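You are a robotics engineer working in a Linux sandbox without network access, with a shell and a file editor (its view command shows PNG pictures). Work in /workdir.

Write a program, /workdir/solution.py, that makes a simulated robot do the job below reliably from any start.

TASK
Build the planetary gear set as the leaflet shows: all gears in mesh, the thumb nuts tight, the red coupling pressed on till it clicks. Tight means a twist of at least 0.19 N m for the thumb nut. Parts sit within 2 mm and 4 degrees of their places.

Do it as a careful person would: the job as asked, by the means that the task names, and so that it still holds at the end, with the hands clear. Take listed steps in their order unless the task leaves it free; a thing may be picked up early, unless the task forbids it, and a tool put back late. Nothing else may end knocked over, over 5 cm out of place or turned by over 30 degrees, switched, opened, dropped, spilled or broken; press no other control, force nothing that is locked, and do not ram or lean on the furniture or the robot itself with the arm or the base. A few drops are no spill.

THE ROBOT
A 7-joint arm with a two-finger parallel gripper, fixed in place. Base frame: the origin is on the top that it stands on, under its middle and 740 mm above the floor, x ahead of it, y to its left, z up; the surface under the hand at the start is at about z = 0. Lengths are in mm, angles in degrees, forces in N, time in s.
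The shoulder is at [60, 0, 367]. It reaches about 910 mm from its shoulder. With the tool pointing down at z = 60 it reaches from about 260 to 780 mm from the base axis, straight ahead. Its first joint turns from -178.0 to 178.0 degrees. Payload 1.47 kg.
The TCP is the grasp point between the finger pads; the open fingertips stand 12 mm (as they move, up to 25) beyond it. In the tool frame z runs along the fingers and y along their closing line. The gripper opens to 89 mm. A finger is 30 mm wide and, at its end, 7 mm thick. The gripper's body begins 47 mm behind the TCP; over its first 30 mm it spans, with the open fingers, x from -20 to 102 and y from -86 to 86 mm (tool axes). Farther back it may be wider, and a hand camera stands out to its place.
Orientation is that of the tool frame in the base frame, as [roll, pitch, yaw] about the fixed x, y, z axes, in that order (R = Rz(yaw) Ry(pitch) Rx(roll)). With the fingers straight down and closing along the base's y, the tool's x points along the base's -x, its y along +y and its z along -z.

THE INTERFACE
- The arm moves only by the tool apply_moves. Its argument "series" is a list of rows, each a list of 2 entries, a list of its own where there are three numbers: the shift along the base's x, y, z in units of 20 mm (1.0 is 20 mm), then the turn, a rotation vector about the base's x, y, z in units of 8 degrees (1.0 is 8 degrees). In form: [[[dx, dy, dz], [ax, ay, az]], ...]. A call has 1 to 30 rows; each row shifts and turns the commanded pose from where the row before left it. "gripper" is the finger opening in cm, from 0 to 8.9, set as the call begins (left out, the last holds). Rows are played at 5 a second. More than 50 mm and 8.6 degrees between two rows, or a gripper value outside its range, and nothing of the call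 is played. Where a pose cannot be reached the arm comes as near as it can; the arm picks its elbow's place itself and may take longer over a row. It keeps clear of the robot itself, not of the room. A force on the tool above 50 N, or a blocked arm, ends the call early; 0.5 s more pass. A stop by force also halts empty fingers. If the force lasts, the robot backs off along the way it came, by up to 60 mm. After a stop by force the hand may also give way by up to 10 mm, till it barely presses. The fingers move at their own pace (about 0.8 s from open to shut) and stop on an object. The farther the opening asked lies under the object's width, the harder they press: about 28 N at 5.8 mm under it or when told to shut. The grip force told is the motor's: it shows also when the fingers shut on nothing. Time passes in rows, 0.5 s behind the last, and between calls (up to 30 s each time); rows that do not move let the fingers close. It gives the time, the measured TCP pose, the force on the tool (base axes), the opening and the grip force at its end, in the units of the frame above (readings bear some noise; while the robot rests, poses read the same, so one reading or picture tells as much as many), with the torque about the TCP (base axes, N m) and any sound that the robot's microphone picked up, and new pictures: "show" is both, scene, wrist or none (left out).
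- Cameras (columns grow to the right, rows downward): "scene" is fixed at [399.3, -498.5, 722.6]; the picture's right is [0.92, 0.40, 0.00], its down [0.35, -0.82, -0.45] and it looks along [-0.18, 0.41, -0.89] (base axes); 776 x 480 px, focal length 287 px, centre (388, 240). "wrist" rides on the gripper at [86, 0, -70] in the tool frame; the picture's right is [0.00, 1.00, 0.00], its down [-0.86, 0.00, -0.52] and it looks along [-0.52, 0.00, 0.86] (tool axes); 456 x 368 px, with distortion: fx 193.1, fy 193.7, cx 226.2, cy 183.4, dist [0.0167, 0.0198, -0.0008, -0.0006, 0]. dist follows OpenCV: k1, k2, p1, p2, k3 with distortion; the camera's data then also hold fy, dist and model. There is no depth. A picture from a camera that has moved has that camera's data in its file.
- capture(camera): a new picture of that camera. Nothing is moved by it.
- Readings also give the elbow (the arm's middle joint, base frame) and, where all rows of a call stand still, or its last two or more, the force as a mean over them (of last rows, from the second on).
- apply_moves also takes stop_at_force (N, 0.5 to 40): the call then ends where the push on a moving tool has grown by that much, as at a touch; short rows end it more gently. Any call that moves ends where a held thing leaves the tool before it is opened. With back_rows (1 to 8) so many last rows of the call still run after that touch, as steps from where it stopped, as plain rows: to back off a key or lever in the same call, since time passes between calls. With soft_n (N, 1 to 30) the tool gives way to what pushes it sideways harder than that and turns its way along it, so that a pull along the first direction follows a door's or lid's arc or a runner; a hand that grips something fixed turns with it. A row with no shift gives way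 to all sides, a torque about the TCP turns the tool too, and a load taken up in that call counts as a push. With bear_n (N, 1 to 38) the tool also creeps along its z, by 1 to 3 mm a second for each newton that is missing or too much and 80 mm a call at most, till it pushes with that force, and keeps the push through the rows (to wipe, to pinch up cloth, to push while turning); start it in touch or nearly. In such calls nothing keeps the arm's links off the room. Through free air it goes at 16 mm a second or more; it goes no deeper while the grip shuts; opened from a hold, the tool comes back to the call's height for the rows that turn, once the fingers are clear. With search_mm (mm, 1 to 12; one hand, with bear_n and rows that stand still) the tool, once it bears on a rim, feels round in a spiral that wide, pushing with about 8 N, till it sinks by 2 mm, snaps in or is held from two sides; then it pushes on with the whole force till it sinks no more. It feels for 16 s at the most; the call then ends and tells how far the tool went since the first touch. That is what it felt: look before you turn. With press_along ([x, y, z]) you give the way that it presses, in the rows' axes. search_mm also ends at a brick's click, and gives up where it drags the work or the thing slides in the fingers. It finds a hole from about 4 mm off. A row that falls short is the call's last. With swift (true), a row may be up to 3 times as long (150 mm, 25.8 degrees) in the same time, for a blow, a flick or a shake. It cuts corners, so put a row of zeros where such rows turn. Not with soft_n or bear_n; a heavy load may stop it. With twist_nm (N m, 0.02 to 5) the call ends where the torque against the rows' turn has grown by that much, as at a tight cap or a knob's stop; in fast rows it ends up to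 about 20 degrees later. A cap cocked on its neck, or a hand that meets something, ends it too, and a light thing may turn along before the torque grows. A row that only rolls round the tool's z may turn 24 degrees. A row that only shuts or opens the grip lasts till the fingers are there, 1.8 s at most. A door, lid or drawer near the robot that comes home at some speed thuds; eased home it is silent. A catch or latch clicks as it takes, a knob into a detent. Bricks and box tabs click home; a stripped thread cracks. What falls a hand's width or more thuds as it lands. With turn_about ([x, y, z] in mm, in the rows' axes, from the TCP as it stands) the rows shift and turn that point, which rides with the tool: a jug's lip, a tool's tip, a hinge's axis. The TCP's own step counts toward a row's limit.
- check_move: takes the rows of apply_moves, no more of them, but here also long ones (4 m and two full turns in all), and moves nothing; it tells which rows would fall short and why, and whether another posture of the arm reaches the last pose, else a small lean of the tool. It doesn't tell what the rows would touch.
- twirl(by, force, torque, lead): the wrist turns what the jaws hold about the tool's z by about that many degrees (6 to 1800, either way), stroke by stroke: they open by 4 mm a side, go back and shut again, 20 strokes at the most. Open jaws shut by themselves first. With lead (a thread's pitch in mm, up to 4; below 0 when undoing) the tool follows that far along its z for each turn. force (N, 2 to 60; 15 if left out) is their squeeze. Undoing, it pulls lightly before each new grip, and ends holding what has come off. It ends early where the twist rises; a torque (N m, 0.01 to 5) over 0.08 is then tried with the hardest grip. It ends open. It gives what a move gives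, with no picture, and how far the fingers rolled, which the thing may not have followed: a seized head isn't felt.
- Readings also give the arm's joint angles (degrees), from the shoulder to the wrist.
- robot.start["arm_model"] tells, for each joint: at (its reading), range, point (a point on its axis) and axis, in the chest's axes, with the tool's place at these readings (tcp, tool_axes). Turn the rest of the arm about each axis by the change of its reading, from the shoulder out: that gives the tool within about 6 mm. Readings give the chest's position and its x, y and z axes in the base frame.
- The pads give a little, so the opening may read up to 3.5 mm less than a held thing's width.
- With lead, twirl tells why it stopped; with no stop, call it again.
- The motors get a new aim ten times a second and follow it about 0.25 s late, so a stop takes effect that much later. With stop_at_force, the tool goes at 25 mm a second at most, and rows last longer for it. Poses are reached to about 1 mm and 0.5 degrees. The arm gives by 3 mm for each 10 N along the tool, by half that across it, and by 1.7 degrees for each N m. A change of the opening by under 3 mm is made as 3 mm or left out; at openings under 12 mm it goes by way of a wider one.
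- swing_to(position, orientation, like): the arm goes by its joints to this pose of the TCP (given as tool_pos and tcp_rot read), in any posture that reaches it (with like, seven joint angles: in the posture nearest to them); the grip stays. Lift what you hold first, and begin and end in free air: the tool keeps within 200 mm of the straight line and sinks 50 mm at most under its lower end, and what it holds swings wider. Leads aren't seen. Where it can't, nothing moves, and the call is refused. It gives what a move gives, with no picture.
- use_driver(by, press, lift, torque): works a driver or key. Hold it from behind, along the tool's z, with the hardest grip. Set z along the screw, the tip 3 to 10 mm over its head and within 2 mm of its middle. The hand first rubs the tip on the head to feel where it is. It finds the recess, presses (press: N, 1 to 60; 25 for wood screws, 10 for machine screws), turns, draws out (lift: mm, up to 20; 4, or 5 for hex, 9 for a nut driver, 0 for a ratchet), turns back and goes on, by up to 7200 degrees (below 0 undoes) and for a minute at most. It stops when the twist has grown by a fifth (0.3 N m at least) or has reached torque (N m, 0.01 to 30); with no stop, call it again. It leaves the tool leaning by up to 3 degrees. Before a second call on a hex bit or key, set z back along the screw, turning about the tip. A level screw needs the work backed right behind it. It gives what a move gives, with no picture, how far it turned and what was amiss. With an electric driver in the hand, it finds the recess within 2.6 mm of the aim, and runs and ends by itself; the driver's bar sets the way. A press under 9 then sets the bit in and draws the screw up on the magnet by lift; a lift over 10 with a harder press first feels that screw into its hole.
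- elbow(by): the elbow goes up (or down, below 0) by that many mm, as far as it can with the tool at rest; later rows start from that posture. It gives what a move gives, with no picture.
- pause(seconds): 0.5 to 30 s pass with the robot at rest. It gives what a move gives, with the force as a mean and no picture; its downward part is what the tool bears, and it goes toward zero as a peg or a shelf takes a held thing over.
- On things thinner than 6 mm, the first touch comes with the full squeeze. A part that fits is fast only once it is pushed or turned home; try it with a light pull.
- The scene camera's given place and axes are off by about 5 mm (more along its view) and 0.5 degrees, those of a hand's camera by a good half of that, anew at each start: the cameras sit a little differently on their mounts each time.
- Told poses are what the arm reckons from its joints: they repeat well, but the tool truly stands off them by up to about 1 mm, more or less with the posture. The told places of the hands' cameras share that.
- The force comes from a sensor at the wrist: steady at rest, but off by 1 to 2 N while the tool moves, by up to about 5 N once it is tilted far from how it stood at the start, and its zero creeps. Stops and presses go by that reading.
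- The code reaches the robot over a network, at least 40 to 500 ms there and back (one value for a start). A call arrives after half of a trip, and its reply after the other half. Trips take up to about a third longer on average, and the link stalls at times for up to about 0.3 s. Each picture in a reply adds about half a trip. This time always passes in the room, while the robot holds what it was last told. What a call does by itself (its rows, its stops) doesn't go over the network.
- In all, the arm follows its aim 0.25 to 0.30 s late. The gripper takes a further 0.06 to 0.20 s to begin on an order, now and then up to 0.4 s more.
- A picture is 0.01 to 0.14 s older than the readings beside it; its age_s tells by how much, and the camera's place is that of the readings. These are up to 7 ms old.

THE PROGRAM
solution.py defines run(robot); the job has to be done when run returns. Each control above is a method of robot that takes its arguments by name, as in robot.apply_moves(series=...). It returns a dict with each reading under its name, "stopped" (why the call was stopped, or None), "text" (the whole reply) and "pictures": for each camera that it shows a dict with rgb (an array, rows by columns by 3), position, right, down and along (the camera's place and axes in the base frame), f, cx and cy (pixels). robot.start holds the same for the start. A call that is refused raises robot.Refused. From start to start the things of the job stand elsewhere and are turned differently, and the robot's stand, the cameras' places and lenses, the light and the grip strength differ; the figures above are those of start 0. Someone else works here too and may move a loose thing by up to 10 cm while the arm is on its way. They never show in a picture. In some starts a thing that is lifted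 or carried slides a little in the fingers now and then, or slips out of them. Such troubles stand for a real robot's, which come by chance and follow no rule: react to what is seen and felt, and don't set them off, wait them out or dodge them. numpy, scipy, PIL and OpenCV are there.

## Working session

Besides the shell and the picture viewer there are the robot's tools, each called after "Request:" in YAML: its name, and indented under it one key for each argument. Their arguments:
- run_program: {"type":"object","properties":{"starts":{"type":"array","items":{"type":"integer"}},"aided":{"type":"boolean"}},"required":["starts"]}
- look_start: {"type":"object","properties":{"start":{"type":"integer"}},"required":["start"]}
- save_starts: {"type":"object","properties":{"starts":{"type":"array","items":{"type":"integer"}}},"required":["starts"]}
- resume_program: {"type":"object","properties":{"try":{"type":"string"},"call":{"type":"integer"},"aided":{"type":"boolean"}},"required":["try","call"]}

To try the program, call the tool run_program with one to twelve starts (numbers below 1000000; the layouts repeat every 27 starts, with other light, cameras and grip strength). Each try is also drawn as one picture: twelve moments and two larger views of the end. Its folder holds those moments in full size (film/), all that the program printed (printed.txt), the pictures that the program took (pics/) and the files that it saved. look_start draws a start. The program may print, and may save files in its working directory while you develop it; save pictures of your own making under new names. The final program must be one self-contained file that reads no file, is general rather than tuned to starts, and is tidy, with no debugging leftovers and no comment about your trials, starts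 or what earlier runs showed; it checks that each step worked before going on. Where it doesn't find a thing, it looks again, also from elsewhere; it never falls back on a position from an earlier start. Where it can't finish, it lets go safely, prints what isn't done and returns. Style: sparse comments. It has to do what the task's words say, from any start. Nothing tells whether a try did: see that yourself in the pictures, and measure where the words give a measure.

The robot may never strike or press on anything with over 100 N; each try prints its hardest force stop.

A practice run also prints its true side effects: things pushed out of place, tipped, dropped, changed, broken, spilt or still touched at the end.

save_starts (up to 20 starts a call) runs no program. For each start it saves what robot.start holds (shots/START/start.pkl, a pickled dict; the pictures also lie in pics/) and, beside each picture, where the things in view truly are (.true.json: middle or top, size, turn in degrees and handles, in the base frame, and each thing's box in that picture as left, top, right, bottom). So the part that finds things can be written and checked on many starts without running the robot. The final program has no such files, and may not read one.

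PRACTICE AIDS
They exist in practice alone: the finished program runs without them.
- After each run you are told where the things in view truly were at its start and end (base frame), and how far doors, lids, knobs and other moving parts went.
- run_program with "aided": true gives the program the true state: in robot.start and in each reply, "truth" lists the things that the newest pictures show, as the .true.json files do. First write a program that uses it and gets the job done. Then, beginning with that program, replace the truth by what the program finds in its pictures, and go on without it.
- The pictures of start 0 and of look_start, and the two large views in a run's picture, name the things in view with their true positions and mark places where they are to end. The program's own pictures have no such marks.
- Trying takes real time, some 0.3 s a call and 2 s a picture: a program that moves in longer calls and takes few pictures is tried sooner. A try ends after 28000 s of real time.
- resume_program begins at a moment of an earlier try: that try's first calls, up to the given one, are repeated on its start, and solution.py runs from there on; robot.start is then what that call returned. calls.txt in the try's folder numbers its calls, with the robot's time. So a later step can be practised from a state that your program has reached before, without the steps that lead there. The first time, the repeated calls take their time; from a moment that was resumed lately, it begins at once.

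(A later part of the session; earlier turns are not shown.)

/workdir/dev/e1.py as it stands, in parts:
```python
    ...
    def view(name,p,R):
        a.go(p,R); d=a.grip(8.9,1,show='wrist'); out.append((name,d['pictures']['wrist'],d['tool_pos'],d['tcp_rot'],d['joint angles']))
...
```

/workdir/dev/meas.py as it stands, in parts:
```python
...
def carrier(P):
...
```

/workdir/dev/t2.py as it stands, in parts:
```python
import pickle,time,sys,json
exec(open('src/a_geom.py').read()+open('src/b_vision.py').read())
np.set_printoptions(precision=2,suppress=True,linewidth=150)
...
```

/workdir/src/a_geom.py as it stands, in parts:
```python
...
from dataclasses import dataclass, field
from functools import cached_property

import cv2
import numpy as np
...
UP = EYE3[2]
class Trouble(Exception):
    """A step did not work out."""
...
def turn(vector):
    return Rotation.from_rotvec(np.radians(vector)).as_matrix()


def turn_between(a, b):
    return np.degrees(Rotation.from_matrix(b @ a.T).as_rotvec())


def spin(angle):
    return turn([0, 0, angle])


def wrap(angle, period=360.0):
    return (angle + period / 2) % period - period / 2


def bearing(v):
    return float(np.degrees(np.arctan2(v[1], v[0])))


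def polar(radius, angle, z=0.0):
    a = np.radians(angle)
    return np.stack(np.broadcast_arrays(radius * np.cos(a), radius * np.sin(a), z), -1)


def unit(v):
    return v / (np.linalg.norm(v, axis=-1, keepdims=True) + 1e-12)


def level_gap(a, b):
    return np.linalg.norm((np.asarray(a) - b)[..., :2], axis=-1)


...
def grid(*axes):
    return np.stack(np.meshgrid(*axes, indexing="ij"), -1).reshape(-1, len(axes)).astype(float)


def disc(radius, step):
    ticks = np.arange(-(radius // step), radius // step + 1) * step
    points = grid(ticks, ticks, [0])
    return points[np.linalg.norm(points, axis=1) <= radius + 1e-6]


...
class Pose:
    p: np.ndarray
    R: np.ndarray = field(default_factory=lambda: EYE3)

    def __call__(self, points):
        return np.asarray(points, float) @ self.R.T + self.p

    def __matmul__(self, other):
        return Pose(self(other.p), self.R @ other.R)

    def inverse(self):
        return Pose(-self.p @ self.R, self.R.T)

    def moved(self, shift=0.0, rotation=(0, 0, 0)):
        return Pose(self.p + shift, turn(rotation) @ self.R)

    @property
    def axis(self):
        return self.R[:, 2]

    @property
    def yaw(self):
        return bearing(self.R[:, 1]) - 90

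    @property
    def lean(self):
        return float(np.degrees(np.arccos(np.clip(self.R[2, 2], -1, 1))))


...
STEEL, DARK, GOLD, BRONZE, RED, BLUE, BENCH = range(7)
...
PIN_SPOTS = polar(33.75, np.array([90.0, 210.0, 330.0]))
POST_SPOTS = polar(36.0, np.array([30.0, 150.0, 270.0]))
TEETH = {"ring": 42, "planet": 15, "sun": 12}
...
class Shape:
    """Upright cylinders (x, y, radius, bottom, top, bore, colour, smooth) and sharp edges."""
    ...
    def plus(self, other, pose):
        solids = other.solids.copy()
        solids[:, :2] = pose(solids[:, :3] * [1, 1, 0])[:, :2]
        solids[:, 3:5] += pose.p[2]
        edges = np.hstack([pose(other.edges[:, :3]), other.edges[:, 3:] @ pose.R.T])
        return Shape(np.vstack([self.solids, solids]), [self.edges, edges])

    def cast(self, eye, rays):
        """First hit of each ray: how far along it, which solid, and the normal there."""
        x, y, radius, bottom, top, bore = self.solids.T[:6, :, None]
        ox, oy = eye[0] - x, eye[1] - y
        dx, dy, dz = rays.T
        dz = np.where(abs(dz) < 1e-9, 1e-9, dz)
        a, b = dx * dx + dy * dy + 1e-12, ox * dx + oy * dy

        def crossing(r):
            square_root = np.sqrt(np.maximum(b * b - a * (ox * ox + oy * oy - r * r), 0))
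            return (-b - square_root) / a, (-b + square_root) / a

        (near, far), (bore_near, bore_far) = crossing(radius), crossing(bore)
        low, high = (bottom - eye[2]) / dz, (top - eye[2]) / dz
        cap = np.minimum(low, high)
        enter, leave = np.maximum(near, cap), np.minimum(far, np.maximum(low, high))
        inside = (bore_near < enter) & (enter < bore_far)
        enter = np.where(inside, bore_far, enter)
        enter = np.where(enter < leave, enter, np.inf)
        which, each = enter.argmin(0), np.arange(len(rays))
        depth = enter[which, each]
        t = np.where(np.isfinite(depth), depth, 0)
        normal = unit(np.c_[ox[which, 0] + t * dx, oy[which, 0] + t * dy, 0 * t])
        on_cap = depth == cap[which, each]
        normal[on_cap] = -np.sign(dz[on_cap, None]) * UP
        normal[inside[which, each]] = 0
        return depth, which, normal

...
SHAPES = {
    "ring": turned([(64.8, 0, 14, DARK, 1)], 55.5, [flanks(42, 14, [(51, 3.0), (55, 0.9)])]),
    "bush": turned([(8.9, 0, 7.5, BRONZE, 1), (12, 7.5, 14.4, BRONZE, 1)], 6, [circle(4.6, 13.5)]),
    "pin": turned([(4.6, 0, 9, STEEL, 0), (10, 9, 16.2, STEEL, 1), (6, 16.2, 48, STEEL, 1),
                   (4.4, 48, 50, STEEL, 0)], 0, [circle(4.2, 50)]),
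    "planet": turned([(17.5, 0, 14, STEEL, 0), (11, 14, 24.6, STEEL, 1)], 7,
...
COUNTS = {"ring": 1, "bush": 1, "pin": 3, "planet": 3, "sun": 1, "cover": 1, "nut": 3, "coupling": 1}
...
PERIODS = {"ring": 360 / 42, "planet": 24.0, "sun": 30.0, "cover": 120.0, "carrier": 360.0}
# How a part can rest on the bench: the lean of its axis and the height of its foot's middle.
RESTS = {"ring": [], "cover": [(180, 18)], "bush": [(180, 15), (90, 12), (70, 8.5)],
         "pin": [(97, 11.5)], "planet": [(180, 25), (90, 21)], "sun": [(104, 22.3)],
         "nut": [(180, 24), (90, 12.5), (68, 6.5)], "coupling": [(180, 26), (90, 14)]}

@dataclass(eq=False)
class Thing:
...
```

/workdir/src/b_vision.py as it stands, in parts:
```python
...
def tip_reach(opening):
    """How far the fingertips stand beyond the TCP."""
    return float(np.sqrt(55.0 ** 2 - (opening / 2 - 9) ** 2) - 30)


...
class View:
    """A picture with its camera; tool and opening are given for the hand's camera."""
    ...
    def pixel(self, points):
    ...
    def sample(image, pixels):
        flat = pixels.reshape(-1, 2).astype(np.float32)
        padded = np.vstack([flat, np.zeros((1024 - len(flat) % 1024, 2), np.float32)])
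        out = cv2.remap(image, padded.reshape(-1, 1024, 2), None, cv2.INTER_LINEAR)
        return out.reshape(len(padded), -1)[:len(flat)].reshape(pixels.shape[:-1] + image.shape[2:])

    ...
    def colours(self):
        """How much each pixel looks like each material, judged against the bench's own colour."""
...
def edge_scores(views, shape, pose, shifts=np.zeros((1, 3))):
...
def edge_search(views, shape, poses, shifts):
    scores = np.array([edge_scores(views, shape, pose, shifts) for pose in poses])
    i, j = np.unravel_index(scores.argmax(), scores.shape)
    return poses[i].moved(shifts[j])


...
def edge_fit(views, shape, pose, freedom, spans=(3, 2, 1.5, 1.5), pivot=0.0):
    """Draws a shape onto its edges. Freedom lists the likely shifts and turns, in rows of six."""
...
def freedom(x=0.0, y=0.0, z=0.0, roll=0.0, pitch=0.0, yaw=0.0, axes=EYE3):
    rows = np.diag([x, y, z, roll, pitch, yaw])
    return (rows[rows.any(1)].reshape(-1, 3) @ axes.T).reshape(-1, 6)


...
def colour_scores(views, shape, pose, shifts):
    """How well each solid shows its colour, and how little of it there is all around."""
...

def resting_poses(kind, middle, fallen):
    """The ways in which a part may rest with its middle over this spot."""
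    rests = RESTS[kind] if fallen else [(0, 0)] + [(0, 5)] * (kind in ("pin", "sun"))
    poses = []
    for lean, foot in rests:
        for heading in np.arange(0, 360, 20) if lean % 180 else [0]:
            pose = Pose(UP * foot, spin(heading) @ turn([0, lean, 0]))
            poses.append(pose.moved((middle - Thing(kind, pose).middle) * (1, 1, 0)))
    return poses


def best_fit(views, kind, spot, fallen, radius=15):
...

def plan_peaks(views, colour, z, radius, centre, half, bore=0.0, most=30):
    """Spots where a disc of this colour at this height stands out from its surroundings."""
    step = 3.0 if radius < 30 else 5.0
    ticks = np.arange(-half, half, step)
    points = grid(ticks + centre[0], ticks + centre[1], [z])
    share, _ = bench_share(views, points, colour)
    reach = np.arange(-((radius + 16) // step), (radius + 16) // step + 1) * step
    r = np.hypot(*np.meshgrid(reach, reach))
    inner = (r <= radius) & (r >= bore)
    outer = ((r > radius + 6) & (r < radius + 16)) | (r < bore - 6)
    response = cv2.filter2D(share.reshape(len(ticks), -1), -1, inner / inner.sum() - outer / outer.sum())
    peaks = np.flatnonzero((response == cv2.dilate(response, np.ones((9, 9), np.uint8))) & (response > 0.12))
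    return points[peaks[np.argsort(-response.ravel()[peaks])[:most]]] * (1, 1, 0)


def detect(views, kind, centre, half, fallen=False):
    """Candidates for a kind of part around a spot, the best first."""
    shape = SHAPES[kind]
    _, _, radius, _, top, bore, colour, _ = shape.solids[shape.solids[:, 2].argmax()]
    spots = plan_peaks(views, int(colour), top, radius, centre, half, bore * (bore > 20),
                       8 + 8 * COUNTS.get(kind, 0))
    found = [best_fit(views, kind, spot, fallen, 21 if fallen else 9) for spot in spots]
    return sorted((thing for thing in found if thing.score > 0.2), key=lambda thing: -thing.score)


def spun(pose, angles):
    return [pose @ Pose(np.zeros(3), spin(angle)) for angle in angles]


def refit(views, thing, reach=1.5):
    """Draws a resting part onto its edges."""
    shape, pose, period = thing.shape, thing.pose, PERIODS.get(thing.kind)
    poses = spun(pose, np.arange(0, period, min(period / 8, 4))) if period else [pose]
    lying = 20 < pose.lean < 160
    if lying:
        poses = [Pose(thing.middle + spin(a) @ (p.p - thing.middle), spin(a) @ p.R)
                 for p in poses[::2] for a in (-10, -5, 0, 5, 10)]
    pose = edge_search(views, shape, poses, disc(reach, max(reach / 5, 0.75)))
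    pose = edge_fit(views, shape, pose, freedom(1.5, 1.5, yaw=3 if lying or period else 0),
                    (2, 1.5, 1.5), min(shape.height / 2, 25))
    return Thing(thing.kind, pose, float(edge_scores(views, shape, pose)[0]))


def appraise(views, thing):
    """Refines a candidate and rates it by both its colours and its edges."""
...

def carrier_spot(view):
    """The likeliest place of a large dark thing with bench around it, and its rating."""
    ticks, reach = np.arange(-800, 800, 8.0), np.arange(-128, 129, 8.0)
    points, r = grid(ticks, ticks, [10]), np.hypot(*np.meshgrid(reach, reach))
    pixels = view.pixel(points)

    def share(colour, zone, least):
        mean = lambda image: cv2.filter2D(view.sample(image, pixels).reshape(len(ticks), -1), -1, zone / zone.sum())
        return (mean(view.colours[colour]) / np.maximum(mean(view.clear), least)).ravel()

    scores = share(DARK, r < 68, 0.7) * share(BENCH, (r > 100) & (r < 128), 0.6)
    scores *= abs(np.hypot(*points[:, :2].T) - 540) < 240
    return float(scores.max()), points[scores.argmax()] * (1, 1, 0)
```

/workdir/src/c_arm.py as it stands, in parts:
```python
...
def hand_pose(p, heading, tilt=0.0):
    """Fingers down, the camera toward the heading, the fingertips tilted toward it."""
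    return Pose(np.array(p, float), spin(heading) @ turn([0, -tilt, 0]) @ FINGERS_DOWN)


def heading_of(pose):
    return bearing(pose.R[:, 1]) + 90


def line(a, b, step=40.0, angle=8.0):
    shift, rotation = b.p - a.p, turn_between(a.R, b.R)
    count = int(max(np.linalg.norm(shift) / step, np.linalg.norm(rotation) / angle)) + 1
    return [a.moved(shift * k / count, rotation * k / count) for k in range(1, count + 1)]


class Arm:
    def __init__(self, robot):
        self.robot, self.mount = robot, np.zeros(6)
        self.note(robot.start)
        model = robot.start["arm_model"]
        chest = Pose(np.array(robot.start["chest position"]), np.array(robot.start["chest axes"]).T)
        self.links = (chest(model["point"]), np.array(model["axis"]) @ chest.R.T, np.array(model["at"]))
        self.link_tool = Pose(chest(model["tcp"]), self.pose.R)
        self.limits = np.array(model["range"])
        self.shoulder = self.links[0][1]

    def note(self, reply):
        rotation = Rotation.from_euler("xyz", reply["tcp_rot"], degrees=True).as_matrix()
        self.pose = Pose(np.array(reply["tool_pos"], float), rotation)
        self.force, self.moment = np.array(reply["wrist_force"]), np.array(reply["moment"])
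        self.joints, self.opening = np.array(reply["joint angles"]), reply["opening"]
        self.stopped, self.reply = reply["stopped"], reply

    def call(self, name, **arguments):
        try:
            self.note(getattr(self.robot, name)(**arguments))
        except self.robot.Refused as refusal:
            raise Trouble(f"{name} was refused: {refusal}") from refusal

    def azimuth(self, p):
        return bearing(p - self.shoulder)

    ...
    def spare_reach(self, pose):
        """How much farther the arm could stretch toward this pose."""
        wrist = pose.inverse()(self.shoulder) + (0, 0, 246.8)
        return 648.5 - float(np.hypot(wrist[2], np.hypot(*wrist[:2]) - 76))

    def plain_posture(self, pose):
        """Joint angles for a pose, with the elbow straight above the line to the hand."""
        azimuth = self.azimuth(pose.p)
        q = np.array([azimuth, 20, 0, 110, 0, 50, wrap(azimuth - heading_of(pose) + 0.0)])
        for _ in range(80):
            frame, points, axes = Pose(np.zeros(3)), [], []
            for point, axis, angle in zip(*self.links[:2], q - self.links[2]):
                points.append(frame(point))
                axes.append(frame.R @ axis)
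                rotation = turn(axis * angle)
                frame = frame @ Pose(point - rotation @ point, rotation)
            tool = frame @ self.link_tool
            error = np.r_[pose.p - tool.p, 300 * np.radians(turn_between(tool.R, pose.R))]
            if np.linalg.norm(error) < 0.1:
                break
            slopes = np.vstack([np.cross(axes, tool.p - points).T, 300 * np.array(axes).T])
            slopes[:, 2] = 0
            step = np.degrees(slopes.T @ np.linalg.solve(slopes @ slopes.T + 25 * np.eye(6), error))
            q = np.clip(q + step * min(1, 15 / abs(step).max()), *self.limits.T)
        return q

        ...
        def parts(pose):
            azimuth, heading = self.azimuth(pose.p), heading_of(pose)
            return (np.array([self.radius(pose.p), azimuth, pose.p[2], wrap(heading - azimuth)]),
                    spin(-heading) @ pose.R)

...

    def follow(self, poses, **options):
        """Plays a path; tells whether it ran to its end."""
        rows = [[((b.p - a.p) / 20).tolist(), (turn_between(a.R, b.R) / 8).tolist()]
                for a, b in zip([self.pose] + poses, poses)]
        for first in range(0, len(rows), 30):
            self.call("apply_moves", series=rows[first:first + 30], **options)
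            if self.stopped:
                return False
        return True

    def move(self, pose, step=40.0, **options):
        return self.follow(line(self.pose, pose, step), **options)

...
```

```bash
cd /workdir; python3 - <<'E'
s=open('src/a_geom.py').read()
s=s.replace('''    def cast(self, eye, rays):''','''    def behind(self, other, pose):
        """This shape, partly hidden by another whose own edges do not count."""
        solids = self.plus(other, pose).solids
        solids[len(self.solids):, 7] = 0
        return Shape(solids, [self.edges])

    def cast(self, eye, rays):''')
s=s.replace('''from functools import cached_property
''','''from functools import cached_property
from itertools import product
''')
open('src/a_geom.py','w').write(s)

s=open('src/b_vision.py').read()
a=s.index('def resting_poses'); b=s.index('def plan_peaks')
s=s[:a]+'''def best_fit(views, kind, spot, lean, foot):
    """The place and heading near a spot at which a part's colours fit best."""
    shape, shifts = SHAPES[kind], disc(21 if lean % 180 else 9, 3)
    poses = [Pose(UP * foot, spin(heading) @ turn([0, lean, 0]))
             for heading in (np.arange(0, 360, 20) if lean % 180 else [0])]
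    poses = [pose.moved((spot - Thing(kind, pose).middle) * (1, 1, 0)) for pose in poses]
    scores = np.array([colour_scores(views, shape, pose, shifts) for pose in poses])
    i, j = np.unravel_index(scores.argmax(), scores.shape)
    pose, shifts = poses[i].moved(shifts[j]), disc(3, 1)
    scores = colour_scores(views, shape, pose, shifts)
    return Thing(kind, pose.moved(shifts[scores.argmax()]), float(scores.max()))


'''+s[b:]
a=s.index('def detect('); b=s.index('def spun')
s=s[:a]+'''def detect(views, kind, centre, plausible):
    """Rated candidates for a kind of part on the bench, in each way that it can rest."""
    solids = SHAPES[kind].solids
    _, _, radius, _, top, bore, colour, _ = solids[solids[:, 2].argmax()]
    spots = [spot for spot in plan_peaks(views, int(colour), top, radius, centre, 520, bore * (bore > 20))
             if plausible(spot, radius)][:8 + 4 * COUNTS[kind]]
    found = []
    for lean, foot in RESTS[kind]:
        fits = [best_fit(nearest(views, spot), kind, spot, lean, foot) for spot in spots]
        fits = sorted((fit for fit in fits if fit.score > 0.3), key=lambda fit: -fit.score)
        found += [appraise(nearest(views, fit.middle), fit, 2.5) for fit in fits[:COUNTS[kind] + 3]]
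    return found


def nearest(views, point):
    showing = [view for view in views if view.sample(view.clear, view.pixel(point)) > 0.5]
    return sorted(showing, key=lambda view: np.linalg.norm(view.eye - point))[:4]


'''+s[b:]
s=s.replace("def plan_peaks(views, colour, z, radius, centre, half, bore=0.0, most=30):","def plan_peaks(views, colour, z, radius, centre, half, bore):")
s=s.replace("[:most]]] * (1, 1, 0)","]] * (1, 1, 0)")
a=s.index('def refit('); b=s.index('def carrier_spot')
s=s[:a]+'''def appraise(views, thing, reach):
    """Draws a resting part onto its edges and rates it by both its edges and its colours."""
    if not views:
        return Thing(thing.kind, thing.pose)
    shape, period, middle = thing.shape, PERIODS.get(thing.kind), thing.middle
    poses = spun(thing.pose, np.arange(0, period, min(period / 8, 4)) if period else [0])
    if thing.lying:
        poses = [Pose(middle, spin(a)) @ pose.moved(-middle) for pose in poses[::2] for a in (-10, -5, 0, 5, 10)]
    pose = edge_search(views, shape, poses, disc(reach, max(reach / 6, 0.75)))
    pose = edge_fit(views, shape, pose, freedom(1.5, 1.5, yaw=3 if thing.lying or period else 0),
                    (2, 1.5, 1.5), min(shape.height / 2, 25))
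    score = edge_scores(views, shape, pose) + colour_scores(views, shape, pose, np.zeros((1, 3)))
    return Thing(thing.kind, pose, float(score[0]))


'''+s[b:]
open('src/b_vision.py','w').write(s)

s=open('src/a_geom.py').read()
a=s.index('RESTS = {'); b=s.index('@dataclass(eq=False)')
s=s[:a]+'''RESTS = {"ring": [(0, 0)], "cover": [(0, 0)], "bush": [(0, 0), (180, 15), (90, 12), (70, 8.5)],
         "pin": [(0, 0), (97, 11.5)], "planet": [(0, 0), (180, 25), (90, 21)],
         "sun": [(0, 0), (0, 5), (104, 22.3)], "nut": [(0, 0), (180, 24), (90, 12.5), (68, 6.5)],
         "coupling": [(0, 0), (180, 26), (90, 14)]}


'''+s[b:]
s=s.replace('''    @property
    def skin(self):
        return self.pose(''','''    @property
    def lying(self):
        return 20 <= self.pose.lean < 160

    @property
    def skin(self):
        return self.pose(''')
open('src/a_geom.py','w').write(s)

s=open('src/c_arm.py').read()
s=s.replace('''        self.robot, self.mount = robot, np.zeros(6)''','''        self.robot, self.mount, self.heard = robot, np.zeros(6), ""''')
s=s.replace('''        self.stopped, self.reply = reply["stopped"], reply
''','''        self.stopped, self.reply = reply["stopped"], reply
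        self.heard += str(reply.get("heard", ""))
''')
a=s.index('    def follow('); b=s.index('    def move(')
s=s[:a]+'''    def rows(self, poses):
        return [[((b.p - a.p) / 20).tolist(), (turn_between(a.R, b.R) / 8).tolist()]
                for a, b in zip([self.pose] + poses, poses)]

    def can_follow(self, poses):
        rows = self.rows(poses[::-1][::len(poses) // 25 + 1][::-1])
        return "every row is in reach" in self.robot.check_move(series=rows)["text"]

    def follow(self, poses, **options):
        """Plays a path; tells whether it ran to its end."""
        rows = self.rows([pose for a, b in zip([self.pose] + poses, poses) for pose in line(a, b, 48, 8.4)])
        for first in range(0, len(rows), 30):
            self.call("apply_moves", series=rows[first:first + 30], **options)
            if self.stopped:
                return False
        return True

'''+s[b:]
s=s.replace("wrap(azimuth - heading_of(pose) + 0.0)","wrap(azimuth - heading_of(pose))")
open('src/c_arm.py','w').write(s)
E
cat > src/d_plan.py <<'E'


# ---------------------------------------------------------------- the work place

def hand_boxes(opening):
    """Low and high corners of boxes around the hand, in the tool frame; the six of the fingers first."""
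    y, z = opening / 2, tip_reach(opening)
    finger = [(15, y + 7.5, z - 18, z), (15, y + 13, z - 38, z - 18), (16, y + 22, z - 55, z - 38)]
    boxes = [[(-x, min(side * y, side * out), top), (x, max(side * y, side * out), tip)]
             for x, out, top, tip in finger for side in (-1, 1)]
    rest = [(-22, 22, max(y + 47, 64), -85, -30), (-34, 40, 64, -140, -45), (-60, -30, 36, -114, -66),
            (74, 114, 26, -94, -51), (38, 80, 14, -117, -78), (-48, 48, 48, -200, -140),
            (-122, 50, 55, -300, -200)]
    return np.array(boxes + [[(x0, -half, z0), (x1, half, z1)] for x0, x1, half, z0, z1 in rest])


def corners(boxes):
    return np.vstack([grid(*box.T) for box in boxes])


def box_gap(pose, boxes, points):
    """The least distance between boxes and points, up to 25 mm."""
    local, least = (points - pose.p) @ pose.R, 25.0
    for low, high in boxes:
        near = local[(local[:, 2] > low[2] - least) & (local[:, 2] < high[2] + least)]
        if len(near):
            outside = np.maximum(np.maximum(low - near, near - high), 0)
            least = min(least, float(np.sqrt(np.einsum("ij,ij->i", outside, outside).min())))
    return least


def stand_points():
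    """The robot's own plate, pedestal and column."""
    plate = grid(np.linspace(-137, 137, 35), np.linspace(-128, 213, 43), [65, 82, 100])
    plate = plate[(plate[:, 2] == 100) | (abs(plate[:, 0]) > 136) | (abs(plate[:, 1] - 42.5) > 170)]
    angles = np.arange(0, 360, 5.0)
    return np.vstack([plate] + [polar(110, angles, z) for z in range(0, 65, 8)]
                     + [polar(65, angles, z) + (60, 0, 0) for z in range(100, 400, 20)])


# The height of each part's foot: when it is home, where the hand lets go of it,
# up to which it is caught and cannot fall, and just clear of what it fits into.
HEIGHTS = {"ring": (22, 24.8, 27, 32), "bush": (7, 7, 12, 19), "pin": (5, 5, 10, 19),
           "planet": (22, 22, 48, 60), "sun": (13, 13, 21, 32), "cover": (48, 48, 62, 87),
           "nut": (53, 60, 62.5, 70), "coupling": (69.3, 76.3, 79, 87)}
MAP_TICKS = np.arange(-960, 960, 4.0)


class Site:
    """The bench, the carrier, the parts built onto it (in its frame) and the loose parts."""

    def __init__(self, carrier):
        self.carrier, self.built, self.loose, self.stand = carrier, [], [], stand_points()
        self.margins = np.full((len(MAP_TICKS),) * 2, 99, np.float32)

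    def assembly(self, without=None):
        shape = SHAPES["carrier"]
        for part in self.built:
            shape = shape if part is without else shape.plus(part.shape, part.pose)
        return shape

    def seat(self, kind, index=0):
        """Where a part belongs in the carrier's frame; gears are turned so as to mesh."""
        spots = {"pin": PIN_SPOTS, "planet": PIN_SPOTS, "nut": POST_SPOTS}.get(kind, np.zeros((1, 3)))
        yaw, way = 0.0, bearing(PIN_SPOTS[index])
        if kind in ("planet", "sun"):
            yaw = way + (self.built[0].pose.yaw - way) * TEETH["ring"] / TEETH["planet"]
        if kind == "sun":
            yaw = way + (180 - (yaw - way - 180) * TEETH["planet"]) / TEETH["sun"]
        return Pose(spots[index] + UP * HEIGHTS[kind][0], spin(yaw))

    def obstacles(self, without=(), near=None):
        points = np.vstack([self.stand, self.carrier(SHAPES["carrier"].skin)]
                           + [self.carrier(part.skin) for part in self.built]
                           + [thing.skin for thing in self.loose if thing not in without])
        return points if near is None else points[level_gap(points, near) < 330]

    def margin(self, points):
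        """How far the points lie inside the bare bench; below zero over its edge or a strange thing."""
        return View.sample(self.margins, (points[..., 1::-1] - MAP_TICKS[0]) / 4)

    def survey(self, views, wanted, dismissed):
        """Maps the bare bench and finds the loose parts, in the numbers wanted."""
        points = grid(MAP_TICKS, MAP_TICKS, [0])
        bare = np.max([view.sample(view.colours[BENCH], view.pixel(points))
                       * (level_gap(points, view.eye) < 2.5 * view.eye[2]) for view in views], 0) > 0.6

        def draw_margins():
            image = cv2.morphologyEx(bare.reshape(self.margins.shape).astype(np.uint8), cv2.MORPH_OPEN, np.ones((3, 3)))
            image = cv2.morphologyEx(image, cv2.MORPH_CLOSE, np.ones((2, 2)))
            self.margins = 4 * (cv2.distanceTransform(image, cv2.DIST_L2, 3)
                                - cv2.distanceTransform(1 - image, cv2.DIST_L2, 3))

        def bench_around(spot, radius):
            return float((self.margin(spot + polar(radius, np.arange(0, 360, 10.0))) > 0).mean())

        def plausible(spot, radius):
            aside = np.cross(unit(self.carrier.p), spot)[2]
            on_carrier = abs(self.carrier.inverse()(spot)[:2]).max() < 72
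            return abs(aside) < 420 and not on_carrier and bench_around(spot, radius + 22) > 0.3

        draw_margins()
        found = [thing for kind in wanted for thing in detect(views, kind, unit(self.carrier.p) * 500, plausible)]
        for thing in found:
            reach = level_gap(thing.skin, thing.middle).max()
            thing.score -= thing.lying * (0.05 + max(0.8 - bench_around(thing.middle, reach + 10), 0))
            thing.score -= 0.3 * sum(other.kind == thing.kind and level_gap(other.middle, thing.middle) < 8
                                     and abs(other.pose.lean - thing.pose.lean) < 10 for other in dismissed)
        self.loose = []
        for thing in sorted(found, key=lambda thing: -thing.score):
            if (thing.score > 0.8 and sum(other.kind == thing.kind for other in self.loose) < wanted[thing.kind]
                    and all(level_gap(other.skin, thing.middle).min() > 7 for other in self.loose)):
                self.loose.append(thing)
        for thing in self.loose:
            bare |= level_gap(points, thing.middle) < level_gap(thing.skin, thing.middle).max() + 8
        bare |= level_gap(points, self.carrier.p) < 108
        draw_margins()


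# ---------------------------------------------------------------- planning

# The width that is gripped, from where to where along the axis, and how far
# above the foot the fingertips have to stay while the part is fitted.
GRIPS = {"ring": (15.7, 0, 14, 0.7), "bush": (24, 7.5, 14.4, 8.5), "pin": (12, 17, 48, 33),
         "planet": (22, 14, 24.6, 15.4), "sun": (12, 25, 67.5, 37), "cover": (30, 6, 17.6, 8.3),
         "nut": (25, 13, 23.4, 9), "coupling": (28, 0, 19.6, 5)}
FALLEN_GRIPS = {**GRIPS, "planet": (41, 0, 14, 0)}
RING_WALL = 56.8


@dataclass
class Grasp:
    tool: Pose
    width: float
    lean: float
    cost: float
    opening: float = 0.0
    hover: Pose = None


def resting(kind, rotation):
    return Pose(-UP * (SHAPES[kind].skin @ rotation.T)[:, 2].min(), rotation)


def best_pinch(thing, lean, tilt, goal, side):
    """The best place for the pads on a part that leans toward x over the origin and is to end at a goal lean."""
    width, first, last, clear = (GRIPS if thing.upright else FALLEN_GRIPS)[thing.kind]
    part = Pose(UP * thing.pose.p[2], turn([0, lean, 0]))
    skin, spine = part(thing.shape.skin), part(grid([0], [side], np.arange(first, last, 0.5)))
    boxes, reach, floor = hand_boxes(width + 1.6), tip_reach(width), skin[:, 2].min()
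    set_down = resting(thing.kind, turn([0, goal, 0])) @ part.inverse()
    attitude, outline, options = hand_pose([0, 0, 0], 0, tilt), corners(hand_boxes(width + 6)), []
    heights = [(clear, 0), (1.5, 14)] if thing.upright else [(1.5, 0), (5, 0), (10, 0)]
    for share, x, (height, cost) in product((0.5, 0.25, 0.8), (0, -8, 8), heights):
        tool = attitude.moved(spine[int(share * len(spine))] - x * attitude.R[:, 0])
        tips = tool([[-15, 0, reach], [15, 0, reach]])[:, 2].min()
        tool = tool.moved(tool.axis * (tips - floor - height) / -tool.axis[2])
        local = tool.inverse()(spine)
        bitten = local[(abs(local[:, 0]) < 13.5) & (local[:, 2] < reach) & (local[:, 2] > reach - 32)]
        bite, room = len(bitten) / 2, (set_down @ tool)(outline)[:, 2].min()
        if bite >= 5 and tool(outline)[:, 2].min() > 0.5 and room > 0.5:
            cost += 2.5 * max(12 - bite, 0) - 0.2 * bite + 0.3 * abs(bitten[:, 0].mean())
            options.append(Grasp(tool, width, goal, cost + (goal != lean) * 2 * max(4 - room, 0)))
    for option in sorted(options, key=lambda option: option.cost):
        if side or box_gap(option.tool, boxes, skin) > 0.5:
            return option
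    return None


class Planner:
    def __init__(self, arm, site):
        self.arm, self.site = arm, site

    def reach_cost(self, tool):
        spare, roll = self.arm.spare_reach(tool), abs(wrap(heading_of(tool) - self.arm.azimuth(tool.p)))
        if not 8 < spare < 488 or roll > 145:
            return np.inf
        sideways = np.cross(polar(1, self.arm.azimuth(tool.p)), tool.axis)[2]
        return 0.5 * max(30 - spare, 0) + 0.3 * max(spare - 440, 0) + 0.06 * roll + 15 * abs(sideways)

    def room_cost(self, tools, opening, obstacles):
        boxes = hand_boxes(opening)
        gap = min(box_gap(tool, boxes, obstacles) for tool in tools)
        if gap < 1:
            return np.inf
        points = tools[0](corners(boxes))
        overhang = np.maximum(8 - self.site.margin(points) - 0.4 * points[:, 2], 0)
        return 3 * max(8 - gap, 0) + min(1.5 * overhang[:48].max(), 30) + min(0.3 * overhang[48:].max(), 25)

    def pinches(self, thing, dragging):
        """All ways to put the pads on a part, with no regard to its surroundings."""
        lean = 0 if thing.upright else thing.pose.lean if thing.lying else 180
        around = self.arm.azimuth(thing.middle) + np.arange(-140, 141, 10)
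        ring = thing.kind == "ring"
        tilts = [0] if ring and not dragging else range(-40, 56, 5) if lean else range(-40, 46, 5)
        for sign, tilt, side in product((1, -1) if lean else (1,), tilts, (RING_WALL, -RING_WALL) if ring else (0,)):
            goals = [(90 * sign * (lean > 135), 0)] + [(lean * sign, 90)] * (lean > 0 and tilt % 15 == 0)
            for goal, cost in goals:
                pinch = best_pinch(thing, lean * sign, tilt, goal, side)
                if pinch is None:
                    continue
                steepest = max(abs(tilt), abs(tilt + lean * sign - goal))
                cost += pinch.cost + 0.35 * steepest + 4 * (tilt != 0)
                for heading in [bearing(sign * thing.pose.axis)] if thing.lying else around:
                    tool = Pose(thing.pose.p * (1, 1, 0), spin(heading)) @ pinch.tool
                    steady = np.linalg.norm(turn_between(tool.R, self.arm.pose.R)) < 6
                    yield Grasp(tool, pinch.width, goal, cost + self.reach_cost(tool) - 4 * steady)

    def grasps(self, thing, without=(), dragging=False):
        """The best few grasps that are in reach and clear of everything else."""
        obstacles, top = self.site.obstacles([thing, *without], thing.middle), thing.skin[:, 2].max()
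        found = []
        for pinch in sorted(self.pinches(thing, dragging), key=lambda pinch: pinch.cost):
            if np.isinf(pinch.cost) or (len(found) >= 6 and pinch.cost > found[5].cost):
                break
            tool = pinch.tool
            back = -tool.axis * max(top + 14 - tool([0, 0, 25])[2], 30) / -tool.axis[2]
            path = [tool.moved(back * share) for share in (0, 0.5, 1)]
            cost, extra = min((self.room_cost(path, pinch.width + extra, obstacles) + cost, extra)
                              for extra, cost in ((14, 0), (7, 8)))
            if np.isfinite(cost + self.reach_cost(path[2])):
                found.append(Grasp(tool, pinch.width, pinch.lean, pinch.cost + cost, pinch.width + extra, path[2]))
                found.sort(key=lambda grasp: grasp.cost)
        return found[:6]

    def fitting(self, held, width, seat):
        """The best pose of the hand for putting the held part onto its seat, as a turn about the seat's axis."""
        step = PERIODS[held.kind] if held.kind in ("planet", "sun", "cover") else 4
        obstacles, best = self.site.obstacles(near=seat.p), (np.inf, None)
        lift = UP * (1.5 if held.kind == "ring" else 0.5)
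        for angle in np.arange(0, 360, step):
            tool = spun(seat, [angle])[0] @ held.pose.inverse()
            cost = self.reach_cost(tool) + 0.02 * np.linalg.norm(turn_between(tool.R, self.arm.pose.R))
            if cost < best[0]:
                tools = [tool.moved(lift + UP * height) for height in (0, 4, 12)]
                cost += self.room_cost(tools, width + 6, obstacles) + self.room_cost(tools[1:], width + 6, obstacles)
                best = min(best, (cost, angle), key=lambda pair: pair[0])
        return best[1]

    def rest_pose(self, held, lean, spot, heading):
        """The hand's pose that sets the held part on a spot with a given lean."""
        x, _, z = held.pose.axis
        tool = hand_pose([0, 0, 0], heading, wrap(np.degrees(np.arctan2(x, -z)) - lean))
        part = Thing(held.kind, tool @ held.pose)
        if lean == 0:
            tool = tool.moved(0, np.degrees(np.cross(part.pose.axis, UP)))
            part = Thing(held.kind, tool @ held.pose)
        return tool.moved((spot - part.middle) * (1, 1, 0) - UP * part.skin[:, 2].min())

    def resting_place(self, held, width, lean, origin):
        """A bare spot near the carrier, and the hand's heading there."""
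        arm, obstacles = self.arm, self.site.obstacles()
        centre = self.site.carrier.p
        spots = np.vstack([polar(radius, arm.azimuth(centre) + np.arange(-45, 46, 3.0)) for radius in range(310, 660, 20)])
        spots += arm.shoulder * (1, 1, 0)
        size = max(held.shape.radius, held.shape.height / 2 * (lean != 0))
        low = obstacles[obstacles[:, 2] < 70][::3]
        room = np.minimum(self.site.margin(spots), [level_gap(low, spot).min() for spot in spots]) - size
        costs = 0.8 * np.maximum(45 - room, 0) + 0.03 * level_gap(spots, centre) + 0.02 * level_gap(spots, origin)
        costs += 60 * (level_gap(spots, origin) < 50)
        best = (np.inf, None, None)
        for k in np.argsort(costs):
            if costs[k] > best[0]:
                break
            for roll in (0, -25, 25, -60, 60) if room[k] > 10 else ():
                heading = arm.azimuth(spots[k]) + roll
                tool = self.rest_pose(held, lean, spots[k], heading)
                cost = costs[k] + self.reach_cost(tool)
                if cost < best[0]:
                    cost += self.room_cost([tool], width + 12, obstacles)
                    best = min(best, (cost, spots[k], heading), key=lambda option: option[0])
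        if np.isinf(best[0]):
            raise Trouble(f"there is no free spot for the {held.kind}")
        return best[1:]

    def drag(self, ring):
        """A short way toward the base along which the ring can slide into reach."""
        obstacles, options = self.site.obstacles([ring], ring.middle), []
        for angle, length in product(range(-75, 76, 15), range(15, 130, 10)):
            shift = polar(length, self.arm.azimuth(ring.middle) + 180 + angle)
            way = ring.middle + np.linspace(0.2, 1, 5)[:, None] * shift
            gap = min(self.site.margin(way).min(), min(level_gap(obstacles, spot).min() for spot in way)) - 65
            if self.arm.radius(way[-1]) < 745 and gap > 2:
                options.append((0.2 * length + max(20 - gap, 0), shift))
        return min(options, key=lambda option: option[0])[1] if options else None
E
```

```text
(no output)
```

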